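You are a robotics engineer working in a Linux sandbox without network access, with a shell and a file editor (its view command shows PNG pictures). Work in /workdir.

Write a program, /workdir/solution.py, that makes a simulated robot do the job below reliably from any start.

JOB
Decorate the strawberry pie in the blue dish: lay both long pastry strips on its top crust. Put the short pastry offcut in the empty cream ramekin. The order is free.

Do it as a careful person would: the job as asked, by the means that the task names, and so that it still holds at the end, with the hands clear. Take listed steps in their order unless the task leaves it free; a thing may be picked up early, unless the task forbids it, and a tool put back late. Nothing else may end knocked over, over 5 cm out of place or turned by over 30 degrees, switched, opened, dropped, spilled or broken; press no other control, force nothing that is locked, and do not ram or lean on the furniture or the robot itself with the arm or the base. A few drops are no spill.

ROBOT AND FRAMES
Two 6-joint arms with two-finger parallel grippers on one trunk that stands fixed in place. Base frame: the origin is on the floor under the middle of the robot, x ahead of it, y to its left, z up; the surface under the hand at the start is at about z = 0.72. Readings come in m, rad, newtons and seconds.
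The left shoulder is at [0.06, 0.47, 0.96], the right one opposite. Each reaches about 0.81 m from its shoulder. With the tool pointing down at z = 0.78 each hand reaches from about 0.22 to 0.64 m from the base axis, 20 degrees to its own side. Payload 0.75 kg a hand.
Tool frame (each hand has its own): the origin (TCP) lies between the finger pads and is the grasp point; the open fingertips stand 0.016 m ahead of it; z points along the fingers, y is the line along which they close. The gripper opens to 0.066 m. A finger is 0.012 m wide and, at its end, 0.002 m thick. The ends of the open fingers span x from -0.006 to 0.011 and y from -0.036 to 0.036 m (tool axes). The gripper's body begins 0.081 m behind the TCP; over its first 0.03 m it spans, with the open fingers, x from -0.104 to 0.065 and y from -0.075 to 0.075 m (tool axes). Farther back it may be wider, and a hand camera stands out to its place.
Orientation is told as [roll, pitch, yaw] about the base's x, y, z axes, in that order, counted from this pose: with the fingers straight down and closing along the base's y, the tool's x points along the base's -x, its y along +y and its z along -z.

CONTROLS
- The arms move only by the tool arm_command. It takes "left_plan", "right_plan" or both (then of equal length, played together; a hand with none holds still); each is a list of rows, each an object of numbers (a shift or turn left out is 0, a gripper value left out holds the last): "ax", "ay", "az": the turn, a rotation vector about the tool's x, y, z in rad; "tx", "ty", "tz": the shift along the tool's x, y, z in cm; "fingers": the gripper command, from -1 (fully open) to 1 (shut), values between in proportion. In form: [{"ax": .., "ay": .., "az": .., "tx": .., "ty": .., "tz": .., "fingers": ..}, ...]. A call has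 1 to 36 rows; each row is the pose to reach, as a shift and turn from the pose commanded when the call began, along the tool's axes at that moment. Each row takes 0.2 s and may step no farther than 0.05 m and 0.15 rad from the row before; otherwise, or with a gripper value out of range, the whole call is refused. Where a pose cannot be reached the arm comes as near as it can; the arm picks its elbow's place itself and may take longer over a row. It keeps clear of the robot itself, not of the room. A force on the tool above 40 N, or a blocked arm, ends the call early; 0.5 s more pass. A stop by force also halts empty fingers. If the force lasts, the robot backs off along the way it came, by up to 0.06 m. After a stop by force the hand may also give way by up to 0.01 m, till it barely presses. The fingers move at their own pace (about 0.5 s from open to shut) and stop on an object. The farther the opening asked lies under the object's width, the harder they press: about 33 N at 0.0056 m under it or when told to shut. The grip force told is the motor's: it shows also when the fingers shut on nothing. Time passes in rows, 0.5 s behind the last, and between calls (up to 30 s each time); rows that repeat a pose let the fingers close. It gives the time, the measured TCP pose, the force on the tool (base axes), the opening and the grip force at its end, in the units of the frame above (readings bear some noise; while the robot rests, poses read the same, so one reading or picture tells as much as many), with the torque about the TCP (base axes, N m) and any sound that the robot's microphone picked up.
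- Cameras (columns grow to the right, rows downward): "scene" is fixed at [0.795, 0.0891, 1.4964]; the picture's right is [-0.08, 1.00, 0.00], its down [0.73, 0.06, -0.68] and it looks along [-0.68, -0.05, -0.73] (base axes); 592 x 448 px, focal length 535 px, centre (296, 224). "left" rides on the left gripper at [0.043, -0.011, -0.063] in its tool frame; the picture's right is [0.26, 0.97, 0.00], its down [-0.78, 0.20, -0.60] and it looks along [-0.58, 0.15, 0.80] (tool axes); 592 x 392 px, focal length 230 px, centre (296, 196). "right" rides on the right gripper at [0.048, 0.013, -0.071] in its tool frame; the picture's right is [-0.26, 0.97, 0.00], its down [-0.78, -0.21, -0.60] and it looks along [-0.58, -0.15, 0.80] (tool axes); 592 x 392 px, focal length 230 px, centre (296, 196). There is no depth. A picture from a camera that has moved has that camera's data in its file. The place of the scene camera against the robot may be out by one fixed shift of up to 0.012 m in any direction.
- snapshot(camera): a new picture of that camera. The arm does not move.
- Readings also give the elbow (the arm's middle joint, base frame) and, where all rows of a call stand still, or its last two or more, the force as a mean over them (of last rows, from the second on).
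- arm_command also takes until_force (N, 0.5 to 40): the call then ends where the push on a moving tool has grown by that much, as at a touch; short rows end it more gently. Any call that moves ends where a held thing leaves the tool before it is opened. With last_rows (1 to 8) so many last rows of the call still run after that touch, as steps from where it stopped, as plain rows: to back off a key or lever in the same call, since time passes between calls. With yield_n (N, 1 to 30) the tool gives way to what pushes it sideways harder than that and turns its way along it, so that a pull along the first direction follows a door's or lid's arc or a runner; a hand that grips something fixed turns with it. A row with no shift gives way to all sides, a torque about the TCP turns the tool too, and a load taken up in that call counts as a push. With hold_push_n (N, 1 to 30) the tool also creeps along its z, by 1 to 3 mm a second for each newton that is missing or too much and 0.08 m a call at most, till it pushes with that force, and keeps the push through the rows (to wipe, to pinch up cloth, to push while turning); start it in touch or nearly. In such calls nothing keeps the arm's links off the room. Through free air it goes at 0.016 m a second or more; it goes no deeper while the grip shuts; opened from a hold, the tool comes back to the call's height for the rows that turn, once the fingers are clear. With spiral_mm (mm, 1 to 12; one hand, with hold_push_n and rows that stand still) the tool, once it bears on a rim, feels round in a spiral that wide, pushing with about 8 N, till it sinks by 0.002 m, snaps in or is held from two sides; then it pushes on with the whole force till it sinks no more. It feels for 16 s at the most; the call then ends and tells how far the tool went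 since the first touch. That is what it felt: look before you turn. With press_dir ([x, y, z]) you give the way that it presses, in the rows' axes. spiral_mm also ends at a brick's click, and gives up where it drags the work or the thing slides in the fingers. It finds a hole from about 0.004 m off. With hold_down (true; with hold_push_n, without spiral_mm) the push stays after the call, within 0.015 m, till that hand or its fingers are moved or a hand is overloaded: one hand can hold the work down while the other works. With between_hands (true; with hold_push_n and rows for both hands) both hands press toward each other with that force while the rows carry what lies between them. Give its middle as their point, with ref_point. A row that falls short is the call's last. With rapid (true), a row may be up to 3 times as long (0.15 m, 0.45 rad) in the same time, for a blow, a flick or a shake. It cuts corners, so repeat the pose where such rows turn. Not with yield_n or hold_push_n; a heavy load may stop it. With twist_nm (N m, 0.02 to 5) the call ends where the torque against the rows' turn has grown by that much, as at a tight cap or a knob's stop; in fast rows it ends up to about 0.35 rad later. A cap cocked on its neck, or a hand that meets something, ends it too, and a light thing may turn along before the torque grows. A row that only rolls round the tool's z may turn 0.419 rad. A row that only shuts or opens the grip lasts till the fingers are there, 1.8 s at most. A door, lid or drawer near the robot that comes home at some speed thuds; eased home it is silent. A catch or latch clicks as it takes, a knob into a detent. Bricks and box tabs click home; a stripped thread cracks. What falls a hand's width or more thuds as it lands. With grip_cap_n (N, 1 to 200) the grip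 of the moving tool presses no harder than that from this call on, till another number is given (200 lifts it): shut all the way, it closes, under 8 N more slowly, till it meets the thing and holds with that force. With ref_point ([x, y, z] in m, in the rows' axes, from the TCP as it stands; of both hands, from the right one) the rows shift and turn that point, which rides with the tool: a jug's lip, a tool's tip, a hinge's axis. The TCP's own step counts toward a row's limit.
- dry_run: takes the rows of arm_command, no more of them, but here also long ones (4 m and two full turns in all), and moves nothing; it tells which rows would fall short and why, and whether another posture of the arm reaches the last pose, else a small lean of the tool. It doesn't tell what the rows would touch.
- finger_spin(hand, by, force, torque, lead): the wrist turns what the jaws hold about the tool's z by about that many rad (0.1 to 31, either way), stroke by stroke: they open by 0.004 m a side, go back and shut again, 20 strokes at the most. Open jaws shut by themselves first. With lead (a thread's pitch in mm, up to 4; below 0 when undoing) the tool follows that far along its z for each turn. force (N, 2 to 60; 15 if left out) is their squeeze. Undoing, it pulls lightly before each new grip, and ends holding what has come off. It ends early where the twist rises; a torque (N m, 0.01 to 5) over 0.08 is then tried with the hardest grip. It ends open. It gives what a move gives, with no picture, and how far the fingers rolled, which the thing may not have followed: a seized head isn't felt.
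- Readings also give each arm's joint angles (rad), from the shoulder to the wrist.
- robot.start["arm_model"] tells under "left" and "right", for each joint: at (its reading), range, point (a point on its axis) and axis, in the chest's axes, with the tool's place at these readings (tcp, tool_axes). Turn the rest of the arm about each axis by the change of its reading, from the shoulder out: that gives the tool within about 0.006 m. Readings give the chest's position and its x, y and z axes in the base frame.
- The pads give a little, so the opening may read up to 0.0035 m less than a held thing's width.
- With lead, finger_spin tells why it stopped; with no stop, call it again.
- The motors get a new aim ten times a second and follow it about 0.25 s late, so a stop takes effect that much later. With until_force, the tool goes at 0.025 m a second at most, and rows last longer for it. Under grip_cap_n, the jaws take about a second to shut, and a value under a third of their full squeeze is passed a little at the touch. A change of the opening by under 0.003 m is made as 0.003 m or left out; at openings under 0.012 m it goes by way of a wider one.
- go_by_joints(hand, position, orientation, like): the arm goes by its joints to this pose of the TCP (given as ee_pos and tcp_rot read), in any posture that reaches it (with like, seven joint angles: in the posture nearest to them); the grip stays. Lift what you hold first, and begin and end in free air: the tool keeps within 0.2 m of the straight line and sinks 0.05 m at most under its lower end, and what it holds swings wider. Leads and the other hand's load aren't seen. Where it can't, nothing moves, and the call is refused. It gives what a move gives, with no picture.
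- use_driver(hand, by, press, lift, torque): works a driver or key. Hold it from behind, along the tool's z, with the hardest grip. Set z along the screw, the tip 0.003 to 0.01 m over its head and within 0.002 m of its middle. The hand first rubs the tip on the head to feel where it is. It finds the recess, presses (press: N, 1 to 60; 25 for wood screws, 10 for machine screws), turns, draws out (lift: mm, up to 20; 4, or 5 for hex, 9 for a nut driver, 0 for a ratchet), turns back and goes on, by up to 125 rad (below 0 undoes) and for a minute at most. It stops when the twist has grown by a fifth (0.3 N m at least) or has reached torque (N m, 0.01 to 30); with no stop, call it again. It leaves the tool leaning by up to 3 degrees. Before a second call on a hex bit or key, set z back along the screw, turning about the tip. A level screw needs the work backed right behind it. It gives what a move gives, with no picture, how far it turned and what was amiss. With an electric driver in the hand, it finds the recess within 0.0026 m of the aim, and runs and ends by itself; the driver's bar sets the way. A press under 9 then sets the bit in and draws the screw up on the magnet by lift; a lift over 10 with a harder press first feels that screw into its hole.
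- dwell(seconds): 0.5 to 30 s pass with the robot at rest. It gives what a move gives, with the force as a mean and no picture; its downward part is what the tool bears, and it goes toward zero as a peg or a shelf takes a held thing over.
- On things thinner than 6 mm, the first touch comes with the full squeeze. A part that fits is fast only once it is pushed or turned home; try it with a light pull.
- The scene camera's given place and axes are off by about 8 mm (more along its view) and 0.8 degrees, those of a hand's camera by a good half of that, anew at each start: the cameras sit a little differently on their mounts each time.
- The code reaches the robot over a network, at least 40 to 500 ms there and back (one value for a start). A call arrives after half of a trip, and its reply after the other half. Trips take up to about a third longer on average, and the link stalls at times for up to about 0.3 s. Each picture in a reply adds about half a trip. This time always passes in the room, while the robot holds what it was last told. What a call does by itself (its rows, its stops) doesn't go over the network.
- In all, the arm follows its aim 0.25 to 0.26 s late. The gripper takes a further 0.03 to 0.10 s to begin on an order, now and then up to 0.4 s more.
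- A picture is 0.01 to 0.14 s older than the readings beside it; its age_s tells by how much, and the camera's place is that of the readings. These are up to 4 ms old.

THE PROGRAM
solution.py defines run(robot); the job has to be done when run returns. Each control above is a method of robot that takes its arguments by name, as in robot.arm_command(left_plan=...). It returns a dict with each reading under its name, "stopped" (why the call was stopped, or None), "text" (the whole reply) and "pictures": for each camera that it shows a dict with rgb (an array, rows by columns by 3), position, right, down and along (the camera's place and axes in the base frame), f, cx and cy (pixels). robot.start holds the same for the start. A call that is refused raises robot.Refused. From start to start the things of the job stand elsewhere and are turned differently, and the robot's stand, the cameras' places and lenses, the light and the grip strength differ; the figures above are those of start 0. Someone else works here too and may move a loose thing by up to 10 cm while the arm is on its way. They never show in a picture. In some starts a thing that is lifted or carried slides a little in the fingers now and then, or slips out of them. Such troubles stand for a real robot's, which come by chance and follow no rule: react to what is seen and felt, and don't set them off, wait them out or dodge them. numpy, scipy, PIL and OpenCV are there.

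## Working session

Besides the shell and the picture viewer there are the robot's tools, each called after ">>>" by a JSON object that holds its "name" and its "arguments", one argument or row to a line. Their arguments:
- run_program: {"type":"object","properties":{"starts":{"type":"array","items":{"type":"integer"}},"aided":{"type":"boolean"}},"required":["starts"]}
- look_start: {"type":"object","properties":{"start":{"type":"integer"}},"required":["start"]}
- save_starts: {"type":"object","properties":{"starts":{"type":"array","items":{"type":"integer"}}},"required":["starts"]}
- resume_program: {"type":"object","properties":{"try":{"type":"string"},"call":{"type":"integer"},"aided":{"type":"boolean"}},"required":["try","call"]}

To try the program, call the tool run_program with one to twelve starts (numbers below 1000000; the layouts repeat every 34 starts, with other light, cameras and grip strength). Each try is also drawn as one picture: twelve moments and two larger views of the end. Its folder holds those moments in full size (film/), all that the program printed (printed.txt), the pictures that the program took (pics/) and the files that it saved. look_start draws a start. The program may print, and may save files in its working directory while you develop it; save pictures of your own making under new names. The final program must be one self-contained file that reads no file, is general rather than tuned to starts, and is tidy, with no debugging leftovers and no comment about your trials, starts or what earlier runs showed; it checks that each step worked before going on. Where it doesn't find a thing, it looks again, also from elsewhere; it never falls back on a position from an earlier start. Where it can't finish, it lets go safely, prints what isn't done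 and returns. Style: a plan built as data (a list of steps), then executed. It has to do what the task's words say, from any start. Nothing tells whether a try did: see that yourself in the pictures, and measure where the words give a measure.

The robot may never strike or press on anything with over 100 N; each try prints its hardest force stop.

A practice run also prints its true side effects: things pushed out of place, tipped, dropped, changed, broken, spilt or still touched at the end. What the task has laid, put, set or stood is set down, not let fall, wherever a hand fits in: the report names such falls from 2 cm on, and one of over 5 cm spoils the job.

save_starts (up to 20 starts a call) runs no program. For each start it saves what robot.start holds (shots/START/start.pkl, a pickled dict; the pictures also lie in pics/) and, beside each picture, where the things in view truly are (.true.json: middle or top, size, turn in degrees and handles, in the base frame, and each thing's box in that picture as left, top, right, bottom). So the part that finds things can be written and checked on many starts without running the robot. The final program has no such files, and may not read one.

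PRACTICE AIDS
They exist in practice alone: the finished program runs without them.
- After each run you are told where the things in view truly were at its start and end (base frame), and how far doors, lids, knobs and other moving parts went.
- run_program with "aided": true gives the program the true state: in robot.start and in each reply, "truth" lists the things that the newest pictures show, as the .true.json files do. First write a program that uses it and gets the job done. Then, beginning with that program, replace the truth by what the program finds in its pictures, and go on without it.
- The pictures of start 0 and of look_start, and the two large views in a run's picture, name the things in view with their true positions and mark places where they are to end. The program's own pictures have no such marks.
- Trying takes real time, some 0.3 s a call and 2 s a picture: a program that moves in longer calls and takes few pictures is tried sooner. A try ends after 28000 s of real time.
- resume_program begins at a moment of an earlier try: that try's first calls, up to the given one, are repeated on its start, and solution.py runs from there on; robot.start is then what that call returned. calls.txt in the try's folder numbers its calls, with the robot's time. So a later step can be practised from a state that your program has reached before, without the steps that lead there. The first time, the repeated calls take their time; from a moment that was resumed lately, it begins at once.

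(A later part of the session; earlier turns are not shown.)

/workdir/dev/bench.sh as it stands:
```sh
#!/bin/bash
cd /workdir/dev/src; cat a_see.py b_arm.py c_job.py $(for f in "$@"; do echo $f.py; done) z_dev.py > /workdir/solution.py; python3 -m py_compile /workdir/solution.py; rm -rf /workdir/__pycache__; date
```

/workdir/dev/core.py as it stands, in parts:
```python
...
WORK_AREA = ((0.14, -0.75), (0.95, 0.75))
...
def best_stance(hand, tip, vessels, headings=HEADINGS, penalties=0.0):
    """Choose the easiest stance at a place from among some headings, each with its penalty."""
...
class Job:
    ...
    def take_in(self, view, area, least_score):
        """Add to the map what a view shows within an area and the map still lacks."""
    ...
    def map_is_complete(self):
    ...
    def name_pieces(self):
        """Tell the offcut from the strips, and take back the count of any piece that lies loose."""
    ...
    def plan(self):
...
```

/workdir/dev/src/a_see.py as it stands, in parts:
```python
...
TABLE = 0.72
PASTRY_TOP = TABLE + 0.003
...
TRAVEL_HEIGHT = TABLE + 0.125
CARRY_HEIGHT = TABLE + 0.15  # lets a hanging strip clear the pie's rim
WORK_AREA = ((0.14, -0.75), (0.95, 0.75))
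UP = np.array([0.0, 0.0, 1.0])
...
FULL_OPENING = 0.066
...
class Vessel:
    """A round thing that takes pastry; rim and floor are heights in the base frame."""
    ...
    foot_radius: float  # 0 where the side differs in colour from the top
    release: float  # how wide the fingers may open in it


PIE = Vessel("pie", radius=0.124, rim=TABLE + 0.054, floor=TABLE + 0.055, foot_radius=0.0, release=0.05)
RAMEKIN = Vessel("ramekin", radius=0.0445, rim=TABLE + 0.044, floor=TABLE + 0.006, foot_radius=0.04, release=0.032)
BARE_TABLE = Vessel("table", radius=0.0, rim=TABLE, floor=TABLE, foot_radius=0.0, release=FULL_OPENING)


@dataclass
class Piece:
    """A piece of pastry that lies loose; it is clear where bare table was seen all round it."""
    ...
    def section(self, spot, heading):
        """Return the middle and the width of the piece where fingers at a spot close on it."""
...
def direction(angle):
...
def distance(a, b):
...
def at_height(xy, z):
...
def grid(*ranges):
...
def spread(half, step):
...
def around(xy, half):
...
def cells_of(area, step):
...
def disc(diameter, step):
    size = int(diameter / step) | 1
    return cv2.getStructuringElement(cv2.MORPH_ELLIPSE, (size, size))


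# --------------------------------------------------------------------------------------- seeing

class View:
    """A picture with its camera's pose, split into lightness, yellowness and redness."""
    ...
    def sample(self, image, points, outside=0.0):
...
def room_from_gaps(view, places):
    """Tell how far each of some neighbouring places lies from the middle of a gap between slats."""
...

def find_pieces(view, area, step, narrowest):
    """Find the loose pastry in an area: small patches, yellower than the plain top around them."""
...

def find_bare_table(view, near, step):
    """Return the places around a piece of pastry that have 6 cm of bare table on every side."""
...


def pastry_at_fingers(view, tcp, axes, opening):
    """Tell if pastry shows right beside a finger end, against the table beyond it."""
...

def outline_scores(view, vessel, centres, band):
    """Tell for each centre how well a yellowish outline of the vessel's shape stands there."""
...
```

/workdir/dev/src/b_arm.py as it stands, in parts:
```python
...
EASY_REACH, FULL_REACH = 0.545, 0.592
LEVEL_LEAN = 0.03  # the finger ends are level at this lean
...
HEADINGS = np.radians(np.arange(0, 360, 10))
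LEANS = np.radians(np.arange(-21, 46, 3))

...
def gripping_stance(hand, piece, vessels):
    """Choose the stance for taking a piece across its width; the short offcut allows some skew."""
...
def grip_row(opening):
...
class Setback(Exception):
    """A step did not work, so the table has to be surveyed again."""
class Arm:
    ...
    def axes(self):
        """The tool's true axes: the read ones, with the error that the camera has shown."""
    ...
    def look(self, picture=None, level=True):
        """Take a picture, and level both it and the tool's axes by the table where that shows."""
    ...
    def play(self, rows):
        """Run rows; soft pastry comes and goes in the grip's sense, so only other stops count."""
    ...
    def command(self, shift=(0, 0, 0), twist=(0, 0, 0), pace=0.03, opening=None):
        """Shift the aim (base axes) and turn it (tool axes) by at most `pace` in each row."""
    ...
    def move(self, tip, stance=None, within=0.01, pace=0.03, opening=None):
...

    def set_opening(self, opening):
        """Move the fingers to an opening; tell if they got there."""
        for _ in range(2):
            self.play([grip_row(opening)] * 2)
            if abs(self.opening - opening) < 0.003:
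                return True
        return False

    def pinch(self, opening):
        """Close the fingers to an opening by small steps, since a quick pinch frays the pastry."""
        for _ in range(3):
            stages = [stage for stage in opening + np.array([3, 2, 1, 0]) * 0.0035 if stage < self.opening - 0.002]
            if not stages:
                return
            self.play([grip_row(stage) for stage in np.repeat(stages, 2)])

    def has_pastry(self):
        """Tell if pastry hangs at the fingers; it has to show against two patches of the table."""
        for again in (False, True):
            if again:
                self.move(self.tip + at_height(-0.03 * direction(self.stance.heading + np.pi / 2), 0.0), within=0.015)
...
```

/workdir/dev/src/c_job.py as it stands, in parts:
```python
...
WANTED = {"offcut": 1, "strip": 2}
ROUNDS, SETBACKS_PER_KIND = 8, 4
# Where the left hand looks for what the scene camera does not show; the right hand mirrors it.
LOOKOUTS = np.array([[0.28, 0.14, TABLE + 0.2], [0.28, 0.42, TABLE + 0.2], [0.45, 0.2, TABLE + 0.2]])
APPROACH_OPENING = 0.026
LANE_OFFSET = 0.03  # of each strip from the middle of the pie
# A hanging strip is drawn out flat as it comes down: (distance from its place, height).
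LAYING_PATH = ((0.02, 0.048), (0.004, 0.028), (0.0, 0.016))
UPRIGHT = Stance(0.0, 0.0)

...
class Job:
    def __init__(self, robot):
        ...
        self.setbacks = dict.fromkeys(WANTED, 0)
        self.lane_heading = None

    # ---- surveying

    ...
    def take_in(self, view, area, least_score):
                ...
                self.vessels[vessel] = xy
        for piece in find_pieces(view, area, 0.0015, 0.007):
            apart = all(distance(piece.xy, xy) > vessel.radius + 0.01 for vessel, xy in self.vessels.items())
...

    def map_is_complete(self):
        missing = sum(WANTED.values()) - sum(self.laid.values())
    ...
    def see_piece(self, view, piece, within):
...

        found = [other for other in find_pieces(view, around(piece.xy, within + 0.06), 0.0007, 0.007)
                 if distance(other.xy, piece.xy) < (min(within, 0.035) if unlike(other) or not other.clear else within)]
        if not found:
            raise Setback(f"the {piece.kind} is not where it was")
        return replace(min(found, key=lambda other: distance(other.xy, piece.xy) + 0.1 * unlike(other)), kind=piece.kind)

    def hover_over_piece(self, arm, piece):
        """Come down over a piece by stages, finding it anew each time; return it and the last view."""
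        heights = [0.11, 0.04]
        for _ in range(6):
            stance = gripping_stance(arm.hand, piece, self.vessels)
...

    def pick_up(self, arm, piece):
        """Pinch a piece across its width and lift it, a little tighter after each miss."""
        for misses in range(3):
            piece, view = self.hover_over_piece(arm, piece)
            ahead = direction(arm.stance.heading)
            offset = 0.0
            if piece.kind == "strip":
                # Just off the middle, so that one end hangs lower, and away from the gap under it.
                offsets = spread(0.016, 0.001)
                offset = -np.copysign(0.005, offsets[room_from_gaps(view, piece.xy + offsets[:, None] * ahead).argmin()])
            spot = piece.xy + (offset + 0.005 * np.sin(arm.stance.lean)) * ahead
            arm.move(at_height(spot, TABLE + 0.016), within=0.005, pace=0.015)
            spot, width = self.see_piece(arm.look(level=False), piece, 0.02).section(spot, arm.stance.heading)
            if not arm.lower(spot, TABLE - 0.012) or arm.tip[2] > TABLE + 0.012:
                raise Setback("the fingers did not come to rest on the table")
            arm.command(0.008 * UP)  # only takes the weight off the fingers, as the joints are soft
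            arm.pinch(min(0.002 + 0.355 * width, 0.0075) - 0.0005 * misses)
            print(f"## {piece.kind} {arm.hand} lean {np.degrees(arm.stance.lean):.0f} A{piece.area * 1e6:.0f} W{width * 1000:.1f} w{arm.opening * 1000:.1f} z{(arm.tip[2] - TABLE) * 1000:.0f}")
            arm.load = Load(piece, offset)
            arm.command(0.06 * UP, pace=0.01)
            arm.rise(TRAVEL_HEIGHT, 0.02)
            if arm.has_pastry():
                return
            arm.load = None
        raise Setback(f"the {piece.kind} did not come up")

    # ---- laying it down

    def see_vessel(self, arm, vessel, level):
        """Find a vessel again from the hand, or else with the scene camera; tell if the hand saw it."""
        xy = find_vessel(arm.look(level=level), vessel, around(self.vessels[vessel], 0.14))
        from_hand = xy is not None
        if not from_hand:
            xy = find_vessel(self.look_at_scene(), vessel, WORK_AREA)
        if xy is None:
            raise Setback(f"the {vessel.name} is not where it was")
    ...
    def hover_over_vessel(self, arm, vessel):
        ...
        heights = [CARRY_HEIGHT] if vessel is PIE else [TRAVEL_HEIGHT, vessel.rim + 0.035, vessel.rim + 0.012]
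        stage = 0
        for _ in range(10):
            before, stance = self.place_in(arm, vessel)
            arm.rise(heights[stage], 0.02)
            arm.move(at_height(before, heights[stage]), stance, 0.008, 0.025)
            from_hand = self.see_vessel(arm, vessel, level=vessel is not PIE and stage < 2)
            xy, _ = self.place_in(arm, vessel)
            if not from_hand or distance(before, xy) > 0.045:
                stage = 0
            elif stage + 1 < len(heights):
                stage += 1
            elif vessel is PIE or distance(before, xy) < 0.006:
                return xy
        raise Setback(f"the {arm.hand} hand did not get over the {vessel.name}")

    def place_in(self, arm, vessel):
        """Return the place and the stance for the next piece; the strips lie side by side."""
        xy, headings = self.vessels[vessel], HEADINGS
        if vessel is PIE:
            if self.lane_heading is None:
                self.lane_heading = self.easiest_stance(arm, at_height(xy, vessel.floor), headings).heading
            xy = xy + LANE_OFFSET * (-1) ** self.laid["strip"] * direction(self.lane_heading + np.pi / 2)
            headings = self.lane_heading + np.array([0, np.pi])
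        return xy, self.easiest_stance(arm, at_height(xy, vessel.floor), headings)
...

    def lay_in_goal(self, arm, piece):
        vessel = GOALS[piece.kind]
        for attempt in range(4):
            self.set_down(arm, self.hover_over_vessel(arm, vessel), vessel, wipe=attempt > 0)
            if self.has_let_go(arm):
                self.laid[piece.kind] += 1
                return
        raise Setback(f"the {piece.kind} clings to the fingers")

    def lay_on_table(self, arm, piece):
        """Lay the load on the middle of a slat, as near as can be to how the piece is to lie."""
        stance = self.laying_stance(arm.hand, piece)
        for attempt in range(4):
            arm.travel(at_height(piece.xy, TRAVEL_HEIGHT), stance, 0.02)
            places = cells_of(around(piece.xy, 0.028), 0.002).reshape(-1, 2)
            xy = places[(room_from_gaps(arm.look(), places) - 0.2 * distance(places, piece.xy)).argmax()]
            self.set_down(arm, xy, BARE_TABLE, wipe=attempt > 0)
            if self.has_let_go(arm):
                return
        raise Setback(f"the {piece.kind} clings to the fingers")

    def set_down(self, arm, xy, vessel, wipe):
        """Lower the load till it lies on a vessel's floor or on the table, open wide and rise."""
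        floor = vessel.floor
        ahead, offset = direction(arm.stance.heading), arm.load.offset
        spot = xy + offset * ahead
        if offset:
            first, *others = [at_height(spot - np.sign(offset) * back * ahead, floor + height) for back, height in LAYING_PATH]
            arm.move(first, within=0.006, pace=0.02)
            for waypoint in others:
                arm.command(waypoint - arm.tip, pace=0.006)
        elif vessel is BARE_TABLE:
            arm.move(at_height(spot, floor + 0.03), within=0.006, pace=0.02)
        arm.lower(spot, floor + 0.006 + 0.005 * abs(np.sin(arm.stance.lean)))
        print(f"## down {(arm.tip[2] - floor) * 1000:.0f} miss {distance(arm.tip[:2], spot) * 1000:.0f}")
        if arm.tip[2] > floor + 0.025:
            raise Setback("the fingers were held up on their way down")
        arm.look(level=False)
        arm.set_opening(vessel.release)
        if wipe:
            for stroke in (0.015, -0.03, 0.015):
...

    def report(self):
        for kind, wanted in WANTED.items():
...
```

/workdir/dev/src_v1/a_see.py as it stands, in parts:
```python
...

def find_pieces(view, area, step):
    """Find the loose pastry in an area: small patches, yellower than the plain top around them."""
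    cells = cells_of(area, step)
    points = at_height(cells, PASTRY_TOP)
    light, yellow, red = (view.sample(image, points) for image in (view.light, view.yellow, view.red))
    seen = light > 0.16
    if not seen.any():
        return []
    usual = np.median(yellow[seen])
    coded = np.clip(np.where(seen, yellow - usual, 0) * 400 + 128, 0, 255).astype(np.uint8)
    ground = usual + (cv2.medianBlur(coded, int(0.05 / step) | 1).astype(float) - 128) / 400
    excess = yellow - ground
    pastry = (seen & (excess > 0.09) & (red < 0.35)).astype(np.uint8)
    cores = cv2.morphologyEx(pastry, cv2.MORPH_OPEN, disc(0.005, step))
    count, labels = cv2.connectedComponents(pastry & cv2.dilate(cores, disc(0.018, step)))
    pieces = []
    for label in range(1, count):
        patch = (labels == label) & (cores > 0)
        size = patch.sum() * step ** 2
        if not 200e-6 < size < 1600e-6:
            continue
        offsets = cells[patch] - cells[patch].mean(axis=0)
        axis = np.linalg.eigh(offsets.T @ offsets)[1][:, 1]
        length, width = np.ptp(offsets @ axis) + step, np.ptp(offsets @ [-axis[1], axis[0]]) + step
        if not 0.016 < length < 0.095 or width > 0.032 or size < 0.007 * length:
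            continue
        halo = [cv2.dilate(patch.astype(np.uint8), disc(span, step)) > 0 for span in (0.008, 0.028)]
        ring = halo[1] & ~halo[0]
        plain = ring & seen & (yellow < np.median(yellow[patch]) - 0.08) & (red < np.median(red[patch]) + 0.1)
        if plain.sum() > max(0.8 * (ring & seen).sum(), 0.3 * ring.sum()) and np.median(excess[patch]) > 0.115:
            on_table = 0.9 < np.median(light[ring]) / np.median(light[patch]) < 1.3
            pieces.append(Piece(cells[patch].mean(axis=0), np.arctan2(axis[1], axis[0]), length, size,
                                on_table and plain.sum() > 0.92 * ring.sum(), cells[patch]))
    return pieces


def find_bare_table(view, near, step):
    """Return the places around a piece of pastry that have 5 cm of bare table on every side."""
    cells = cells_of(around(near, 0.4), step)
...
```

View /workdir/dev/view/a.png

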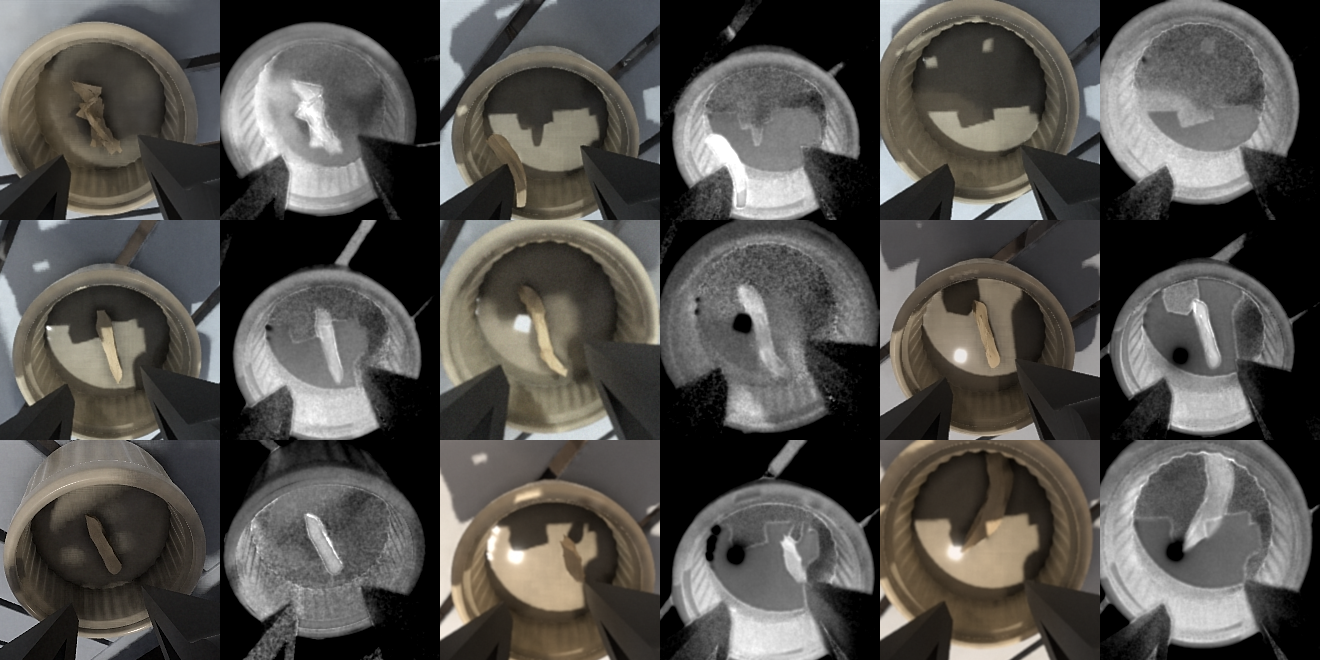

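```bash
cd /workdir; cp -r dev/src dev/src_v2; python3 - <<'E'
import re
def sub(path, old, new):
    s=open(path).read(); assert s.count(old)==1,(path,old[:60],s.count(old)); open(path,'w').write(s.replace(old,new))
def between(path, a, b, new):
    s=open(path).read(); i=s.index(a); j=s.index(b,i) if b else len(s); open(path,'w').write(s[:i]+new+s[j:])
A,B,C='dev/src/a_see.py','dev/src/b_arm.py','dev/src/c_job.py'

# ---- seeing
between(A,'def find_pieces(','def find_bare_table','''def find_pieces(view, area, step):
    """Find the loose pastry in an area: small patches, yellower than the plain top around them."""
    cells = cells_of(area, step)
    points = at_height(cells, PASTRY_TOP)
    light, yellow, red = (view.sample(image, points) for image in (view.light, view.yellow, view.red))
    seen = light > 0.16
    if not seen.any():
        return []
    usual = np.median(yellow[seen])
    coded = np.clip(np.where(seen, yellow - usual, 0) * 400 + 128, 0, 255).astype(np.uint8)
    ground = usual + (cv2.medianBlur(coded, int(0.05 / step) | 1).astype(float) - 128) / 400
    excess = yellow - ground
    pastry = (seen & (excess > 0.09) & (red < 0.35)).astype(np.uint8)
    cores = cv2.morphologyEx(pastry, cv2.MORPH_OPEN, disc(0.005, step))
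    count, labels = cv2.connectedComponents(pastry & cv2.dilate(cores, disc(0.018, step)))
    candidates = []
    for label in range(1, count):
        patch = (labels == label) & (cores > 0)
        size = patch.sum() * step ** 2
        if 190e-6 < size < 1700e-6 and np.median(excess[patch]) > 0.115:
            offsets = cells[patch] - cells[patch].mean(axis=0)
            axis = np.linalg.eigh(offsets.T @ offsets)[1][:, 1]
            length, width = np.ptp(offsets @ axis) + step, np.ptp(offsets @ [-axis[1], axis[0]]) + step
            if 0.016 < length < 0.11 and width < 0.05 and 0.0065 < size / length < 0.026:
                candidates.append((patch, np.arctan2(axis[1], axis[0]), size))
    taken = grow(np.isin(labels, [labels[patch][0] for patch, _, _ in candidates]) & (cores > 0), 0.004, step)
    pieces = []
    for patch, angle, size in candidates:
        ring = grow(patch, 0.014, step) & ~taken
        plain = ring & seen & (yellow < np.median(yellow[patch]) - 0.08) & (red < np.median(red[patch]) + 0.1)
        if plain.sum() > max(0.8 * (ring & seen).sum(), 0.3 * ring.sum()):
            on_table = 0.9 < np.median(light[ring]) / np.median(light[patch]) < 1.3
            clear = on_table and plain.sum() > 0.92 * ring.sum()
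            pieces.append(Piece(cells[patch].mean(axis=0), angle, size, clear, cells[patch]))
    return pieces


''')
sub(A,'''    return cv2.getStructuringElement(cv2.MORPH_ELLIPSE, (size, size))
''','''    return cv2.getStructuringElement(cv2.MORPH_ELLIPSE, (size, size))


def grow(mask, by, step):
    return cv2.dilate(mask.astype(np.uint8), disc(2 * by, step)) > 0
''')
between(A,'def pastry_at_fingers','def outline_scores','''def pastry_at_fingers(view, tcp, axes):
    """Mark the square millimetres right beside the finger ends that have the colour of pastry."""
    points = tcp + grid(np.linspace(0.007, 0.018, 12), spread(0.018, 0.001), [0.017]).reshape(-1, 3) @ axes.T
    table = np.median(view.yellow[view.light > 0.7])
    return (view.sample(view.yellow, points) > table + 0.1) & (view.sample(view.light, points) > 0.12)


def floor_points(vessel, xy, radius):
    """Return one point for each square millimetre of a vessel's floor around a place."""
    cells = cells_of(around(xy, radius), 0.001)
    return at_height(cells[distance(cells, xy) < radius], vessel.floor)


def shows_in_ramekin(view, xy):
    """Tell if a patch of the ramekin's floor is more orange than the rest, as pastry is."""
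    orange = view.sample(view.yellow + view.red, floor_points(RAMEKIN, xy, 0.028))
    return (orange > np.median(orange) + 0.08).sum() > 60


def shows_on_pie(before, after, xy):
    """Tell if the crust has changed around a place; a strip differs from it only by its shading."""
    points = floor_points(PIE, xy, 0.05)
    change = np.log((after.sample(after.light, points) + 0.05) / (before.sample(before.light, points) + 0.05))
    return (abs(change - np.median(change)) > 0.07).sum() > 80


''')
sub(A,'''    release: float  # how wide the fingers may open in it


PIE = Vessel("pie", radius=0.124, rim=TABLE + 0.054, floor=TABLE + 0.055, foot_radius=0.0, release=0.05)
RAMEKIN = Vessel("ramekin", radius=0.0445, rim=TABLE + 0.044, floor=TABLE + 0.006, foot_radius=0.04, release=0.032)
BARE_TABLE = Vessel("table", radius=0.0, rim=TABLE, floor=TABLE, foot_radius=0.0, release=FULL_OPENING)
''','''    release: float  # how wide the fingers may open in it
    sway: float  # how far they may sway over it


PIE = Vessel("pie", 0.124, rim=TABLE + 0.054, floor=TABLE + 0.055, foot_radius=0.0, release=0.05, sway=0.024)
RAMEKIN = Vessel("ramekin", 0.0445, rim=TABLE + 0.044, floor=TABLE + 0.006, foot_radius=0.04, release=0.032, sway=0.02)
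BARE_TABLE = Vessel("table", 0.0, rim=TABLE, floor=TABLE, foot_radius=0.0, release=0.05, sway=0.024)
''')
sub(A,'CARRY_HEIGHT = TABLE + 0.15  # lets a hanging strip clear the pie\'s rim','CARRY_HEIGHT = TABLE + 0.14  # lets a hanging strip clear the pie\'s rim\nCHECK_HEIGHT = TABLE + 0.07  # lets it clear the table')

# ---- arm
sub(B,'LEANS = np.radians(np.arange(-21, 46, 3))','LEANS = np.radians(np.arange(-22, 47, 2))')
sub(B,'''    cost = (np.maximum(reach - EASY_REACH, 0) / 0.03) ** 2 + ((leans - LEVEL_LEAN) / 0.2) ** 2 \\
        + (roll''','''    slant = abs(leans - LEVEL_LEAN)  # even a slight one leaves the pinch to the fingers' corners
    cost = (np.maximum(reach - EASY_REACH, 0) / 0.03) ** 2 + 3 * np.tanh(slant / 0.1) + (slant / 0.25) ** 2 \\
        + (roll''')
between(B,'    def set_opening',None,'''    def set_opening(self, opening):
        for _ in range(2):
            if abs(self.opening - opening) > 0.002:
                self.play([grip_row(opening)] * 2)

    def sway(self, reach):
        """Swing the hand from side to side, which pulls off pastry that clings to a finger."""
        self.play([{"ty": 100 * reach * side} for side in (1, 1, -1, -1) * 7] + [{}])

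    def has_pastry(self):
        """Tell if pastry hangs at the fingers; it has to show against three patches of the table."""
        pastry = True
        for shift in (None, 0.03 * direction(self.stance.heading + np.pi / 2), 0.02 * direction(self.stance.heading)):
            if shift is not None:
                self.command(at_height(-shift, 0.0), pace=0.015)
            pastry = pastry & pastry_at_fingers(self.look(level=False), self.tcp, self.axes)
            if pastry.sum() < 12:
                return False
        return True
''')

# ---- job
between(C,'APPROACH_OPENING','# A hanging strip','''APPROACH_OPENING = 0.026
SQUEEZE = 0.004  # a harder pinch frays the pastry and makes it cling
LANES = (0.03, -0.03, 0.0, 0.06, -0.06)  # beside the middle of the pie, one for each strip set down
SWAY_HEIGHTS = (0.035, 0.05)
''')
sub(C,'''        self.lane_heading = None

''','''        self.lanes = list(LANES)
        self.lane_heading = None

''')
between(C,'        for piece in find_pieces(view, area','    def map_is_complete','''        taken = [(xy, vessel.radius + 0.01) for vessel, xy in self.vessels.items()]
        taken += [(piece.xy, 0.055) for piece in self.loose]
        self.loose += [piece for piece in find_pieces(view, area, 0.0015)
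                       if piece.clear and all(distance(piece.xy, xy) > radius for xy, radius in taken)]

''')
sub(C,'0.0007, 0.007)','0.0007)')
between(C,'    def pick_up','    # ---- laying it down','''    def pick_up(self, arm, piece):
        """Pinch a piece across its width and lift it, a little tighter after each miss."""
        for misses in range(3):
            piece, offset, width = self.straddle(arm, piece)
            slant = min(abs(arm.stance.lean - LEVEL_LEAN) / 0.15, 1.0)
            arm.set_opening(max(width - SQUEEZE - 0.002 * slant - 0.0007 * misses, 0.005))
            arm.load = Load(piece, offset)
            arm.command((CHECK_HEIGHT - TABLE) * UP, pace=0.01)
            if arm.has_pastry():
                return
            arm.load = None
        raise Setback(f"the {piece.kind} did not come up")

    def straddle(self, arm, piece):
        """Stand the fingers on the table on both sides of a piece.

        Returns the piece as last seen, how far ahead of its middle they stand, and its width there.
        """
        piece, view = self.hover_over_piece(arm, piece)
        ahead = direction(arm.stance.heading)
        offset = 0.0
        if piece.kind == "strip":
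            # Just off the middle, so that one end hangs lower, and away from the gap under it.
            offsets = spread(0.016, 0.001)
            offset = -np.copysign(0.005, offsets[room_from_gaps(view, piece.xy + offsets[:, None] * ahead).argmin()])
        spot = piece.xy + (offset + 0.005 * np.sin(arm.stance.lean)) * ahead
        arm.move(at_height(spot, TABLE + 0.016), within=0.005, pace=0.015)
        close_up = self.see_piece(arm.look(level=False), piece, 0.02) or piece
        spot, width = close_up.section(spot, arm.stance.heading)
        if not arm.lower(spot, TABLE - 0.012) or arm.tip[2] > TABLE + 0.012:
            raise Setback("the fingers did not come to rest on the table")
        arm.command(0.008 * UP)  # only takes the weight off the fingers, as the joints are soft
        return piece, offset, width

''')
sub(C,'''        if not found:
            raise Setback(f"the {piece.kind} is not where it was")
        return replace(min(found, key=lambda other: distance(other.xy, piece.xy) + 0.1 * unlike(other)), kind=piece.kind)
''','''        best = min(found, key=lambda other: distance(other.xy, piece.xy) + 0.1 * unlike(other), default=None)
        return best and replace(best, kind=piece.kind)
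''')
between(C,'        heights = [0.11, 0.04]\n        for _ in range(6)','    def pick_up','''        stage = 0
        for _ in range(7):
            stance = gripping_stance(arm.hand, piece, self.vessels)
            if not np.isfinite(stance.strain):
                raise Setback(f"the {piece.kind} is out of the {arm.hand} hand's reach")
            height = HOVER_HEIGHTS[stage]
            tip = at_height(piece.xy - (height * np.tan(stance.lean) + 0.01) * direction(stance.heading), TABLE + height)
            if stage == 0 or abs(stance.heading - arm.stance.heading) > 0.6:
                arm.travel(tip, stance, opening=APPROACH_OPENING)
            else:
                arm.move(tip, stance, 0.006)
            view = arm.look()
            seen = self.see_piece(view, piece, 0.145)
            if seen is None and stage == 0:
                break
            steady = seen is not None and distance(seen.xy, piece.xy) < (0.025 if stage else 0.06)
            piece = seen or piece
            if steady and stage:
                return piece, view
            stage = int(steady)
        raise Setback(f"the {piece.kind} is not where it was")

''')
sub(C,'APPROACH_OPENING = 0.026','HOVER_HEIGHTS = (0.11, 0.04)\nAPPROACH_OPENING = 0.026')
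sub(C,'xy = xy + LANE_OFFSET * (-1) ** self.laid["strip"] * direction','xy = xy + self.lanes[0] * direction')
between(C,'    def lay_in_goal','    def report','''    def lay_in_goal(self, arm, piece):
        """Set the load down in its goal till it leaves the fingers, and see that it lies there."""
        vessel = GOALS[piece.kind]
        before = self.look_at_scene()
        for _ in range(RELEASE_TRIES):
            xy = self.hover_over_vessel(arm, vessel)
            self.set_down(arm, xy, vessel)
            arrived = vessel is RAMEKIN and shows_in_ramekin(arm.look(level=False), xy)
            if self.has_let_go(arm):
                break
        else:
            raise Setback(f"the {piece.kind} clings to the fingers")
        if vessel is PIE:
            self.lanes.append(self.lanes.pop(0))
            arrived = shows_on_pie(before, self.look_at_scene(), xy)
        if not arrived:
            raise Setback(f"the {piece.kind} does not show at the {vessel.name}")
        self.laid[piece.kind] += 1

    def lay_on_table(self, arm, piece):
        """Lay the load on the middle of a slat, as near as can be to how the piece is to lie."""
        stance = self.laying_stance(arm.hand, piece)
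        for _ in range(RELEASE_TRIES):
            arm.travel(at_height(piece.xy, CHECK_HEIGHT), stance, 0.02)
            places = cells_of(around(piece.xy, 0.028), 0.002).reshape(-1, 2)
            xy = places[(room_from_gaps(arm.look(), places) - 0.2 * distance(places, piece.xy)).argmax()]
            self.set_down(arm, xy, BARE_TABLE)
            arm.load = Load(piece, arm.load.offset)
            if self.has_let_go(arm):
                return
        raise Setback(f"the {piece.kind} clings to the fingers")

    def set_down(self, arm, xy, vessel):
        """Lower the load till it lies on a vessel's floor or on the table, and work free of it."""
        floor = vessel.floor
        ahead, offset = direction(arm.stance.heading), arm.load.offset
        spot = xy + offset * ahead
        if offset:
            first, *others = [at_height(spot - np.sign(offset) * back * ahead, floor + height) for back, height in LAYING_PATH]
            arm.move(first, within=0.006, pace=0.02)
            for waypoint in others:
                arm.command(waypoint - arm.tip, pace=0.006)
        elif vessel is BARE_TABLE:
            arm.move(at_height(spot, floor + 0.03), within=0.006, pace=0.02)
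        arm.lower(spot, floor + 0.006 + 0.005 * abs(np.sin(arm.stance.lean)))
        if arm.tip[2] > floor + 0.025:
            raise Setback("the fingers were held up on their way down")
        arm.set_opening(vessel.release)
        for height in SWAY_HEIGHTS:
            arm.move(at_height(spot, max(floor + height, vessel.rim + 0.012)), within=0.005, pace=0.01)
            arm.sway(vessel.sway)

    def has_let_go(self, arm):
        """Check that the fingers are empty, low over the bare table where the load lay."""
        piece = arm.load.piece
        if distance(arm.tip[:2], piece.xy) > 0.04:
            arm.rise(CARRY_HEIGHT)
        stance = gripping_stance(arm.hand, piece, self.vessels)
        arm.travel(at_height(piece.xy, CHECK_HEIGHT), stance, opening=0.02)
        if arm.has_pastry():
            return False
        arm.load = None
        return True

''')
sub(C,'ROUNDS, SETBACKS_PER_KIND = 8, 4','ROUNDS, SETBACKS_PER_KIND, RELEASE_TRIES = 8, 4, 3')
E
cat > dev/src/probe.py <<'E'


# ---- development probes
def _state(arm, kind=None):
    r = arm.robot.snapshot(camera=arm.hand)
    T = [t for t in r.get("truth", []) if t["name"] in ("pastry strip", "pastry offcut")]
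    if not T: return "?"
    t = min(T, key=lambda t: distance(t["centre"], arm.tip)); c = np.array(t["corners"])
    d = distance(t["centre"][:2], arm.tip[:2])
    if d > 0.07: return "gone"
    return ("H" if t["top_z"] > arm.tip[2] - 0.012 else "f") + f"{distance(c[:, None], c).max()*1000:.0f}"
def _wrap(cls, name, after=None, before=None):
    f = getattr(cls, name)
    def g(*a, **k):
        if before: before(*a)
        r = f(*a, **k)
        if after: after(r, *a)
        return r
    g.__name__ = name; setattr(cls, name, g)
_say = lambda *a: print(*a, end=" ")
_AIDED = lambda arm: "truth" in arm.robot.start
_wrap(Job, "straddle", lambda r, job, arm, p: _say(f"\n{p.kind[0]}{p.xy[0]*100:.0f}{arm.hand[0].upper()} l{np.degrees(arm.stance.lean):.0f} W{r[2]*1000:.1f}"))
_wrap(Arm, "has_pastry", lambda r, arm: _say(("y" if r else "n") + (f"{arm.opening*1000:.1f}" if arm.opening < 0.018 else "")))
_wrap(Job, "set_down", before=lambda job, arm, xy, v: _say(">" + v.name[0], _state(arm) if _AIDED(arm) else ""))
_n = [0]
def _pre(arm, r):
    _n[0] += 1
    if _AIDED(arm) and _n[0] % 2: _n[1:] = [_state(arm)]; _say(_n[1])
def _post(_, arm, r):
    if _AIDED(arm) and _n[1][0] == "H": _n[1] = _state(arm); _say("~" + _n[1])
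_wrap(Arm, "sway", _post, _pre)
E
dev/bench.sh probe; dev/build.sh >/dev/null; cat dev/build.sh; cat dev/t_see.py
```

```text
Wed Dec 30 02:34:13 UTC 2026
#!/bin/bash
cd /workdir/dev/src
cat a_see.py b_arm.py c_job.py > ../core.py
if [ "$1" = final ]; then cp ../core.py /workdir/solution.py; else cat ../core.py z_dev.py > /workdir/solution.py; fi
python3 -m py_compile /workdir/solution.py && wc -l /workdir/solution.py; rm -rf /workdir/__pycache__
import sys,time; sys.path.insert(0,'dev'); sys.path.insert(0,'dev/src')
from util import *
from a_see import *
from lib0 import rot_of
np.set_printoptions(precision=3,suppress=True,linewidth=170)
def best(v,ves,area):
    c=find_vessel(v,ves,area); band=0.003 + 0.05 * ves.radius
    if c is None:
        cs=cells_of(area,.006).reshape(-1,2); return None,outline_scores(v,ves,cs,band+.002).max()
    return c,outline_scores(v,ves,c[None],band)[0]
for s in (map(int,sys.argv[2:]) if sys.argv[2:] else range(34)):
    d=load(s); T=truth(s)
    for cam in sys.argv[1].split(','):
        t0=time.time(); v=View(d['pictures'][cam]); out=f'{s:2d} {cam:5s}'
        if cam!='scene':
            P=np.array(d[cam+'_ee_pos']);R=rot_of(d[cam+'_tcp_rot'])
            o,sc=fit_camera_mount(v,P,R,d[cam+'_gripper_width']); v.position+=R@o
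            C=fit_table_tilt(v); out+=' m%.2f '%sc+('T' if C is not None else '-')
            if C is not None: v.position=P+C@(v.position-P); v.axes=C@v.axes
        F={}
        for ves,n in((PIE,'strawberry pie'),(RAMEKIN,'ramekin')):
            c,sc=best(v,ves,WORK_AREA); tc=[t for t in T if t['name']==n][0]['centre'][:2]; F[ves]=c
            out+=f' {ves.name[:3]} {sc:.2f} '+('  --' if c is None else '%4.0f'%(distance(c,tc)*1000))
        for p in find_pieces(v,WORK_AREA,0.0015):
            if any(c is not None and distance(c,p.xy)<ves.radius+0.03 for ves,c in F.items()): continue
            t=min([t for t in T if 'pastry' in t['name']],key=lambda t:distance(t['centre'][:2],p.xy)); e=distance(t['centre'][:2],p.xy)
            out+=f' | {p.kind[0]} {p.length*1000:.0f} {p.area*1e6:.0f}'+('' if e<.05 and p.kind in t['name'] else f' !!{p.xy}')
        print(out)
```

```bash
cd /workdir; cat > dev/t_plan.py <<'E'
import sys,time; sys.path.insert(0,'dev')
from util import *
from core import *
np.set_printoptions(precision=3,suppress=True,linewidth=170)
class Rb: pass
import glob
starts=[int(a) for a in sys.argv[2:]] or sorted(int(p.split('/')[1]) for p in glob.glob('shots/*/start.pkl'))
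for s in starts:
    r=Rb(); r.start=load(s); t0=time.time(); j=Job(r); j.take_in(j.scene,WORK_AREA,0.45); n=len(j.loose); j.name_pieces(); T=truth(s)
    bad=[p.kind+str(p.xy) for p in j.loose if min(distance(t['centre'][:2],p.xy) for t in T if t['name']=='pastry '+p.kind)>0.03]
    out=f'{s:2d} {j.map_is_complete()} {n} {bad or ""}'
    if sys.argv[1]=='see':
        if bad or n!=3 or len(j.vessels)!=2: print(out)
        continue
    for st in j.plan():
        if st.action in('pick_up','draw'): k=gripping_stance(st.hand,st.piece,j.vessels)
        elif st.action=='lay_in_goal':
            g=GOALS[st.piece.kind]; k=best_stance(st.hand,at_height(j.vessels[g],g.floor),j.vessels)
        else: k=j.laying_stance(st.hand,st.piece); out+=f' @{st.piece.xy}{np.degrees(st.piece.angle):.0f}'
        out+=f' |{st.action[:1]}{st.hand[0].upper()} {np.degrees(k.heading):.0f} {np.degrees(k.lean):.0f} c{k.strain:.1f}'
    print(out,'%.1fs'%(time.time()-t0))
print(len(starts))
E
python3 dev/t_plan.py see; python3 dev/t_plan.py plan 0 3 4 5 6 8 10 11 13 16 17 18 22; dev/bench.sh probe
```

```text
22 True 3 ['offcut[0.348 0.027]', 'strip[0.318 0.129]']
25 True 3 ['strip[0.479 0.141]']
27 True 3 ['offcut[ 0.347 -0.076]', 'strip[0.316 0.024]', 'strip[0.418 0.026]']
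34
 0 True 3  |pR 110 2 c0.4 |lR 0 -10 c4.1 |pL -93 2 c1.6 |lL -30 2 c0.1 |pL -81 2 c0.2 |lL -30 2 c0.1 1.2s
 3 True 3  |pR 107 2 c0.4 |lR 40 2 c0.2 |pL -94 4 c3.3 |lL -30 2 c0.1 |pL -82 2 c0.2 |lL -30 2 c0.1 1.1s
 4 True 3  |pL -29 46 c16.8 @[0.422 0.048]60 |lL -120 2 c0.6 |pR 60 18 c4.9 |lR 30 26 c6.8 |pL -49 24 c6.7 |lL -20 2 c0.1 |pL -37 18 c4.8 |lL -20 2 c0.1 1.5s
 5 True 3  |pR 105 2 c0.4 |lR 60 2 c0.1 |pL -94 2 c0.3 |lL -20 2 c0.1 |pL -83 2 c0.2 |lL -20 2 c0.1 1.2s
 6 True 3  |pL -28 40 c12.7 @[0.418 0.071]60 |lL -120 2 c0.5 |pR 60 22 c5.8 |lR 30 32 c9.4 |pL -49 22 c6.3 |lL -20 2 c0.1 |pL -37 16 c4.3 |lL -20 2 c0.1 1.4s
 8 True 3  |pR 67 2 c0.9 |lR 160 18 c5.5 |pR 54 2 c0.2 |lR 40 18 c4.9 |pR 41 2 c0.2 |lR 40 18 c4.9 1.2s
10 True 3  |pL -37 42 c13.7 |lL -20 2 c0.1 1.1s
11 True 3  |pR 109 2 c0.4 |lR -0 0 c3.4 |pL -93 2 c2.5 |lL -30 2 c0.1 |pL -82 2 c0.2 |lL -30 2 c0.1 1.2s
13 True 3  |pL -28 36 c11.1 @[0.416 0.039]70 |lL -110 2 c0.6 |pR 70 16 c4.5 |lR 30 22 c6.0 |pL -49 20 c5.3 |lL -20 2 c0.1 |pL -37 12 c3.8 |lL -20 2 c0.1 1.5s
16 True 3  |pR 109 2 c0.7 |lR 160 18 c5.4 |pL -94 2 c0.3 |lL -10 2 c0.1 |pL -82 2 c0.2 |lL -10 2 c0.1 1.1s
17 True 3  |pL -26 44 c15.2 @[0.421 0.067]60 |lL -120 2 c0.5 |pR 60 22 c5.7 |lR 40 20 c5.0 |pL -37 18 c4.7 |lL -20 2 c0.1 |pL -49 24 c6.7 |lL -20 2 c0.1 1.6s
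18 True 3  |pL -28 42 c13.8 @[0.43 0.06]60 |lL -120 2 c0.6 |pR 60 22 c5.7 |lR 30 28 c7.5 |pL -50 24 c6.6 |lL -20 2 c0.1 |pL -37 16 c4.5 |lL -20 2 c0.1 1.5s
22 True 3 ['offcut[0.348 0.027]', 'strip[0.318 0.129]'] |pR 103 2 c1.1 |lR 50 2 c0.1 |pL -95 2 c0.3 |lL -10 2 c0.1 |pL -83 2 c0.2 |lL -10 2 c0.1 1.2s
13
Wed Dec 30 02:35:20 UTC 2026
```

>>> {"name": "run_program", "arguments": {
  "starts": [34,35,37,39],
  "aided": true
}}

```text
start 34: the program ran to its end; ended at 221 s after 180 calls; force stops 0; side effects: none; picture: runs/028_start34/film.png
truly, at the start (base frame, m): pastry offcut middle [0.379, -0.07, 0.722]; ramekin middle [0.255, -0.263, 0.743], turned -52.0 degrees; pastry strip middle [0.349, 0.028, 0.722]; strawberry pie middle [0.372, 0.337, 0.753]; pastry strip middle [0.449, 0.035, 0.722]; pie dish middle [0.372, 0.334, 0.751], turned 0.0 degrees; baking sheet middle [0.39, 0.33, 0.729], turned 0.0 degrees
truly, at the end (base frame, m): pastry offcut middle [0.263, -0.266, 0.731]; ramekin middle [0.255, -0.265, 0.743], turned -52.0 degrees; pastry strip middle [0.345, 0.319, 0.782]; strawberry pie middle [0.372, 0.337, 0.753]; pastry strip middle [0.406, 0.341, 0.778]; pie dish middle [0.372, 0.334, 0.751], turned 0.0 degrees; baking sheet middle [0.39, 0.33, 0.729], turned 0.0 degrees

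o39R l2 W12.6 y7.8 >r H36 H39 ~f38 n 
s46L l2 W17.2 n12.9 
s45L l2 W18.0 y12.9 >p H49 f66 n 
s36L l2 W11.3 y6.7 >p H41 f61 n calls 181 real 372

start 35: the program ran to its end; ended at 259 s after 207 calls; force stops 0; side effects: none; picture: runs/028_start35/film.png
truly, at the start (base frame, m): pastry offcut middle [0.379, -0.07, 0.722]; ramekin middle [0.327, -0.271, 0.743], turned -156.0 degrees; pastry strip middle [0.349, 0.028, 0.722]; strawberry pie middle [0.372, 0.337, 0.753]; pastry strip middle [0.449, 0.035, 0.722]; pie dish middle [0.372, 0.334, 0.751], turned 0.0 degrees; baking sheet middle [0.39, 0.33, 0.729], turned 0.0 degrees
truly, at the end (base frame, m): pastry offcut middle [0.323, -0.274, 0.73]; ramekin middle [0.327, -0.271, 0.743], turned -156.0 degrees; pastry strip middle [0.346, 0.319, 0.782]; strawberry pie middle [0.372, 0.337, 0.753]; pastry strip middle [0.388, 0.322, 0.778]; pie dish middle [0.372, 0.334, 0.751], turned 0.0 degrees; baking sheet middle [0.39, 0.33, 0.729], turned 0.0 degrees

o38R l2 W14.4 y10.0 >r H37 f34 n 
s45L l2 W16.7 y13.0 >p H48 H59 ~f61 n 
s35L l2 W13.6 n9.7 
s35L l2 W12.0 n8.3 
s34L l2 W5.7 y4.5 >p H43 f50 n calls 208 real 492

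start 37: the program ran to its end; ended at 131 s after 86 calls; force stops 0; side effects: none; picture: runs/028_start37/film.png
truly, at the start (base frame, m): pastry offcut middle [0.379, -0.07, 0.722]; ramekin middle [0.28, -0.134, 0.743], turned 69.0 degrees; pastry strip middle [0.349, 0.028, 0.722]; strawberry pie middle [0.372, 0.337, 0.753]; pastry strip middle [0.449, 0.035, 0.722]; pie dish middle [0.372, 0.334, 0.751], turned 0.0 degrees; baking sheet middle [0.39, 0.33, 0.729], turned 0.0 degrees
truly, at the end (base frame, m): pastry offcut middle [0.278, -0.136, 0.73]; ramekin middle [0.28, -0.134, 0.743], turned 69.0 degrees; pastry strip middle [0.349, 0.028, 0.722]; strawberry pie middle [0.372, 0.337, 0.753]; pastry strip middle [0.449, 0.035, 0.722]; pie dish middle [0.372, 0.334, 0.751], turned 0.0 degrees; baking sheet middle [0.39, 0.33, 0.729], turned 0.0 degrees

o38R l2 W14.1 y9.1 >r H35 f35 n Setback: the strip is not where it was.
Setback: the strip is not where it was.
Setback: the strip is not where it was.
Setback: the strip is not where it was.
Not done: 2 of 2 strip(s) not placed at the pie.
calls 87 real 151

start 39: the program ran to its end; ended at 279 s after 242 calls; force stops 0; side effects: none; picture: runs/028_start39/film.png
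truly, at the start (base frame, m): pastry offcut middle [0.379, -0.02, 0.722]; ramekin middle [0.329, -0.122, 0.743], turned -89.0 degrees; pastry strip middle [0.349, 0.078, 0.722]; strawberry pie middle [0.372, 0.387, 0.753]; pastry strip middle [0.449, 0.085, 0.722]; pie dish middle [0.372, 0.384, 0.751], turned 0.0 degrees; baking sheet middle [0.39, 0.38, 0.729], turned 0.0 degrees
truly, at the end (base frame, m): pastry offcut middle [0.333, -0.122, 0.73]; ramekin middle [0.329, -0.122, 0.743], turned -89.0 degrees; pastry strip middle [0.403, 0.394, 0.784]; strawberry pie middle [0.372, 0.387, 0.753]; pastry strip middle [0.405, 0.231, 0.756]; pie dish middle [0.372, 0.384, 0.751], turned 0.0 degrees; baking sheet middle [0.39, 0.38, 0.729], turned 0.0 degrees; dough ball middle [0.555, -0.618, 0.753]; pastry board middle [0.55, -0.62, 0.728], turned -88.0 degrees

o40R l2 W13.8 y9.0 >r H37 f36 n 
s37L l2 W13.3 n9.3 
s35L l2 W12.8 y8.3 >p H45 f40 n 
s47L l2 W16.9 y13.1 >p f40 f40 n Setback: the strip does not show at the pie.
Setback: the strip is not where it was.
Setback: the strip is not where it was.
Setback: the strip is not where it was.
Not done: 1 of 2 strip(s) not placed at the pie.
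calls 243 real 555
```

```bash
cd /workdir; python3 dev/lg.py 028_start37 pics 55 90
```

```text
(no output)
```

View /workdir/dev/view/a.png

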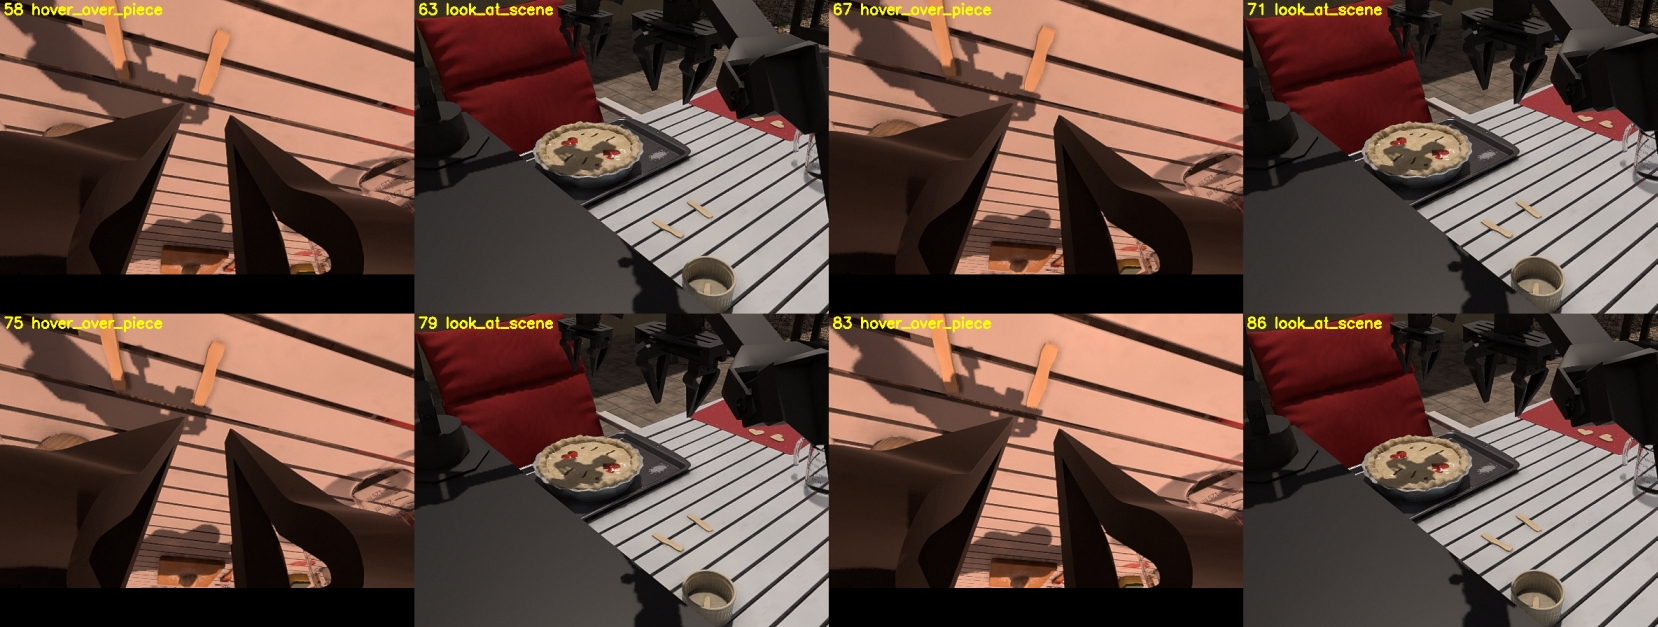

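>>> {"name": "save_starts", "arguments": {
  "starts": [100,101,102,103,104,105,106,107,108,109,110,111,112,113,114,115,116,117,118,119]
}}

```text
shots/100: start.pkl, pics/000_scene.true.json, pics/000_right.true.json, pics/000_left.true.json
shots/101: start.pkl, pics/000_scene.true.json, pics/000_right.true.json, pics/000_left.true.json
shots/102: start.pkl, pics/000_scene.true.json, pics/000_right.true.json, pics/000_left.true.json
shots/103: start.pkl, pics/000_scene.true.json, pics/000_right.true.json, pics/000_left.true.json
shots/104: start.pkl, pics/000_scene.true.json, pics/000_right.true.json, pics/000_left.true.json
shots/105: start.pkl, pics/000_scene.true.json, pics/000_right.true.json, pics/000_left.true.json
shots/106: start.pkl, pics/000_scene.true.json, pics/000_right.true.json, pics/000_left.true.json
shots/107: start.pkl, pics/000_scene.true.json, pics/000_right.true.json, pics/000_left.true.json
shots/108: start.pkl, pics/000_scene.true.json, pics/000_right.true.json, pics/000_left.true.json
shots/109: start.pkl, pics/000_scene.true.json, pics/000_right.true.json, pics/000_left.true.json
shots/110: start.pkl, pics/000_scene.true.json, pics/000_right.true.json, pics/000_left.true.json
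shots/111: start.pkl, pics/000_scene.true.json, pics/000_right.true.json, pics/000_left.true.json
shots/112: start.pkl, pics/000_scene.true.json, pics/000_right.true.json, pics/000_left.true.json
shots/113: start.pkl, pics/000_scene.true.json, pics/000_right.true.json, pics/000_left.true.json
shots/114: start.pkl, pics/000_scene.true.json, pics/000_right.true.json, pics/000_left.true.json
shots/115: start.pkl, pics/000_scene.true.json, pics/000_right.true.json, pics/000_left.true.json
shots/116: start.pkl, pics/000_scene.true.json, pics/000_right.true.json, pics/000_left.true.json
shots/117: start.pkl, pics/000_scene.true.json, pics/000_right.true.json, pics/000_left.true.json
shots/118: start.pkl, pics/000_scene.true.json, pics/000_right.true.json, pics/000_left.true.json
shots/119: start.pkl, pics/000_scene.true.json, pics/000_right.true.json, pics/000_left.true.json
```

>>> {"name": "save_starts", "arguments": {
  "starts": [120,121,122,123,124,125,126,127,128,129,130,131,132,133,134,135,136,137,138,139]
}}

```text
shots/120: start.pkl, pics/000_scene.true.json, pics/000_right.true.json, pics/000_left.true.json
shots/121: start.pkl, pics/000_scene.true.json, pics/000_right.true.json, pics/000_left.true.json
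shots/122: start.pkl, pics/000_scene.true.json, pics/000_right.true.json, pics/000_left.true.json
shots/123: start.pkl, pics/000_scene.true.json, pics/000_right.true.json, pics/000_left.true.json
shots/124: start.pkl, pics/000_scene.true.json, pics/000_right.true.json, pics/000_left.true.json
shots/125: start.pkl, pics/000_scene.true.json, pics/000_right.true.json, pics/000_left.true.json
shots/126: start.pkl, pics/000_scene.true.json, pics/000_right.true.json, pics/000_left.true.json
shots/127: start.pkl, pics/000_scene.true.json, pics/000_right.true.json, pics/000_left.true.json
shots/128: start.pkl, pics/000_scene.true.json, pics/000_right.true.json, pics/000_left.true.json
shots/129: start.pkl, pics/000_scene.true.json, pics/000_right.true.json, pics/000_left.true.json
shots/130: start.pkl, pics/000_scene.true.json, pics/000_right.true.json, pics/000_left.true.json
shots/131: start.pkl, pics/000_scene.true.json, pics/000_right.true.json, pics/000_left.true.json
shots/132: start.pkl, pics/000_scene.true.json, pics/000_right.true.json, pics/000_left.true.json
shots/133: start.pkl, pics/000_scene.true.json, pics/000_right.true.json, pics/000_left.true.json
shots/134: start.pkl, pics/000_scene.true.json, pics/000_right.true.json, pics/000_left.true.json
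shots/135: start.pkl, pics/000_scene.true.json, pics/000_right.true.json, pics/000_left.true.json
shots/136: start.pkl, pics/000_scene.true.json, pics/000_right.true.json, pics/000_left.true.json
shots/137: start.pkl, pics/000_scene.true.json, pics/000_right.true.json, pics/000_left.true.json
shots/138: start.pkl, pics/000_scene.true.json, pics/000_right.true.json, pics/000_left.true.json
shots/139: start.pkl, pics/000_scene.true.json, pics/000_right.true.json, pics/000_left.true.json
```

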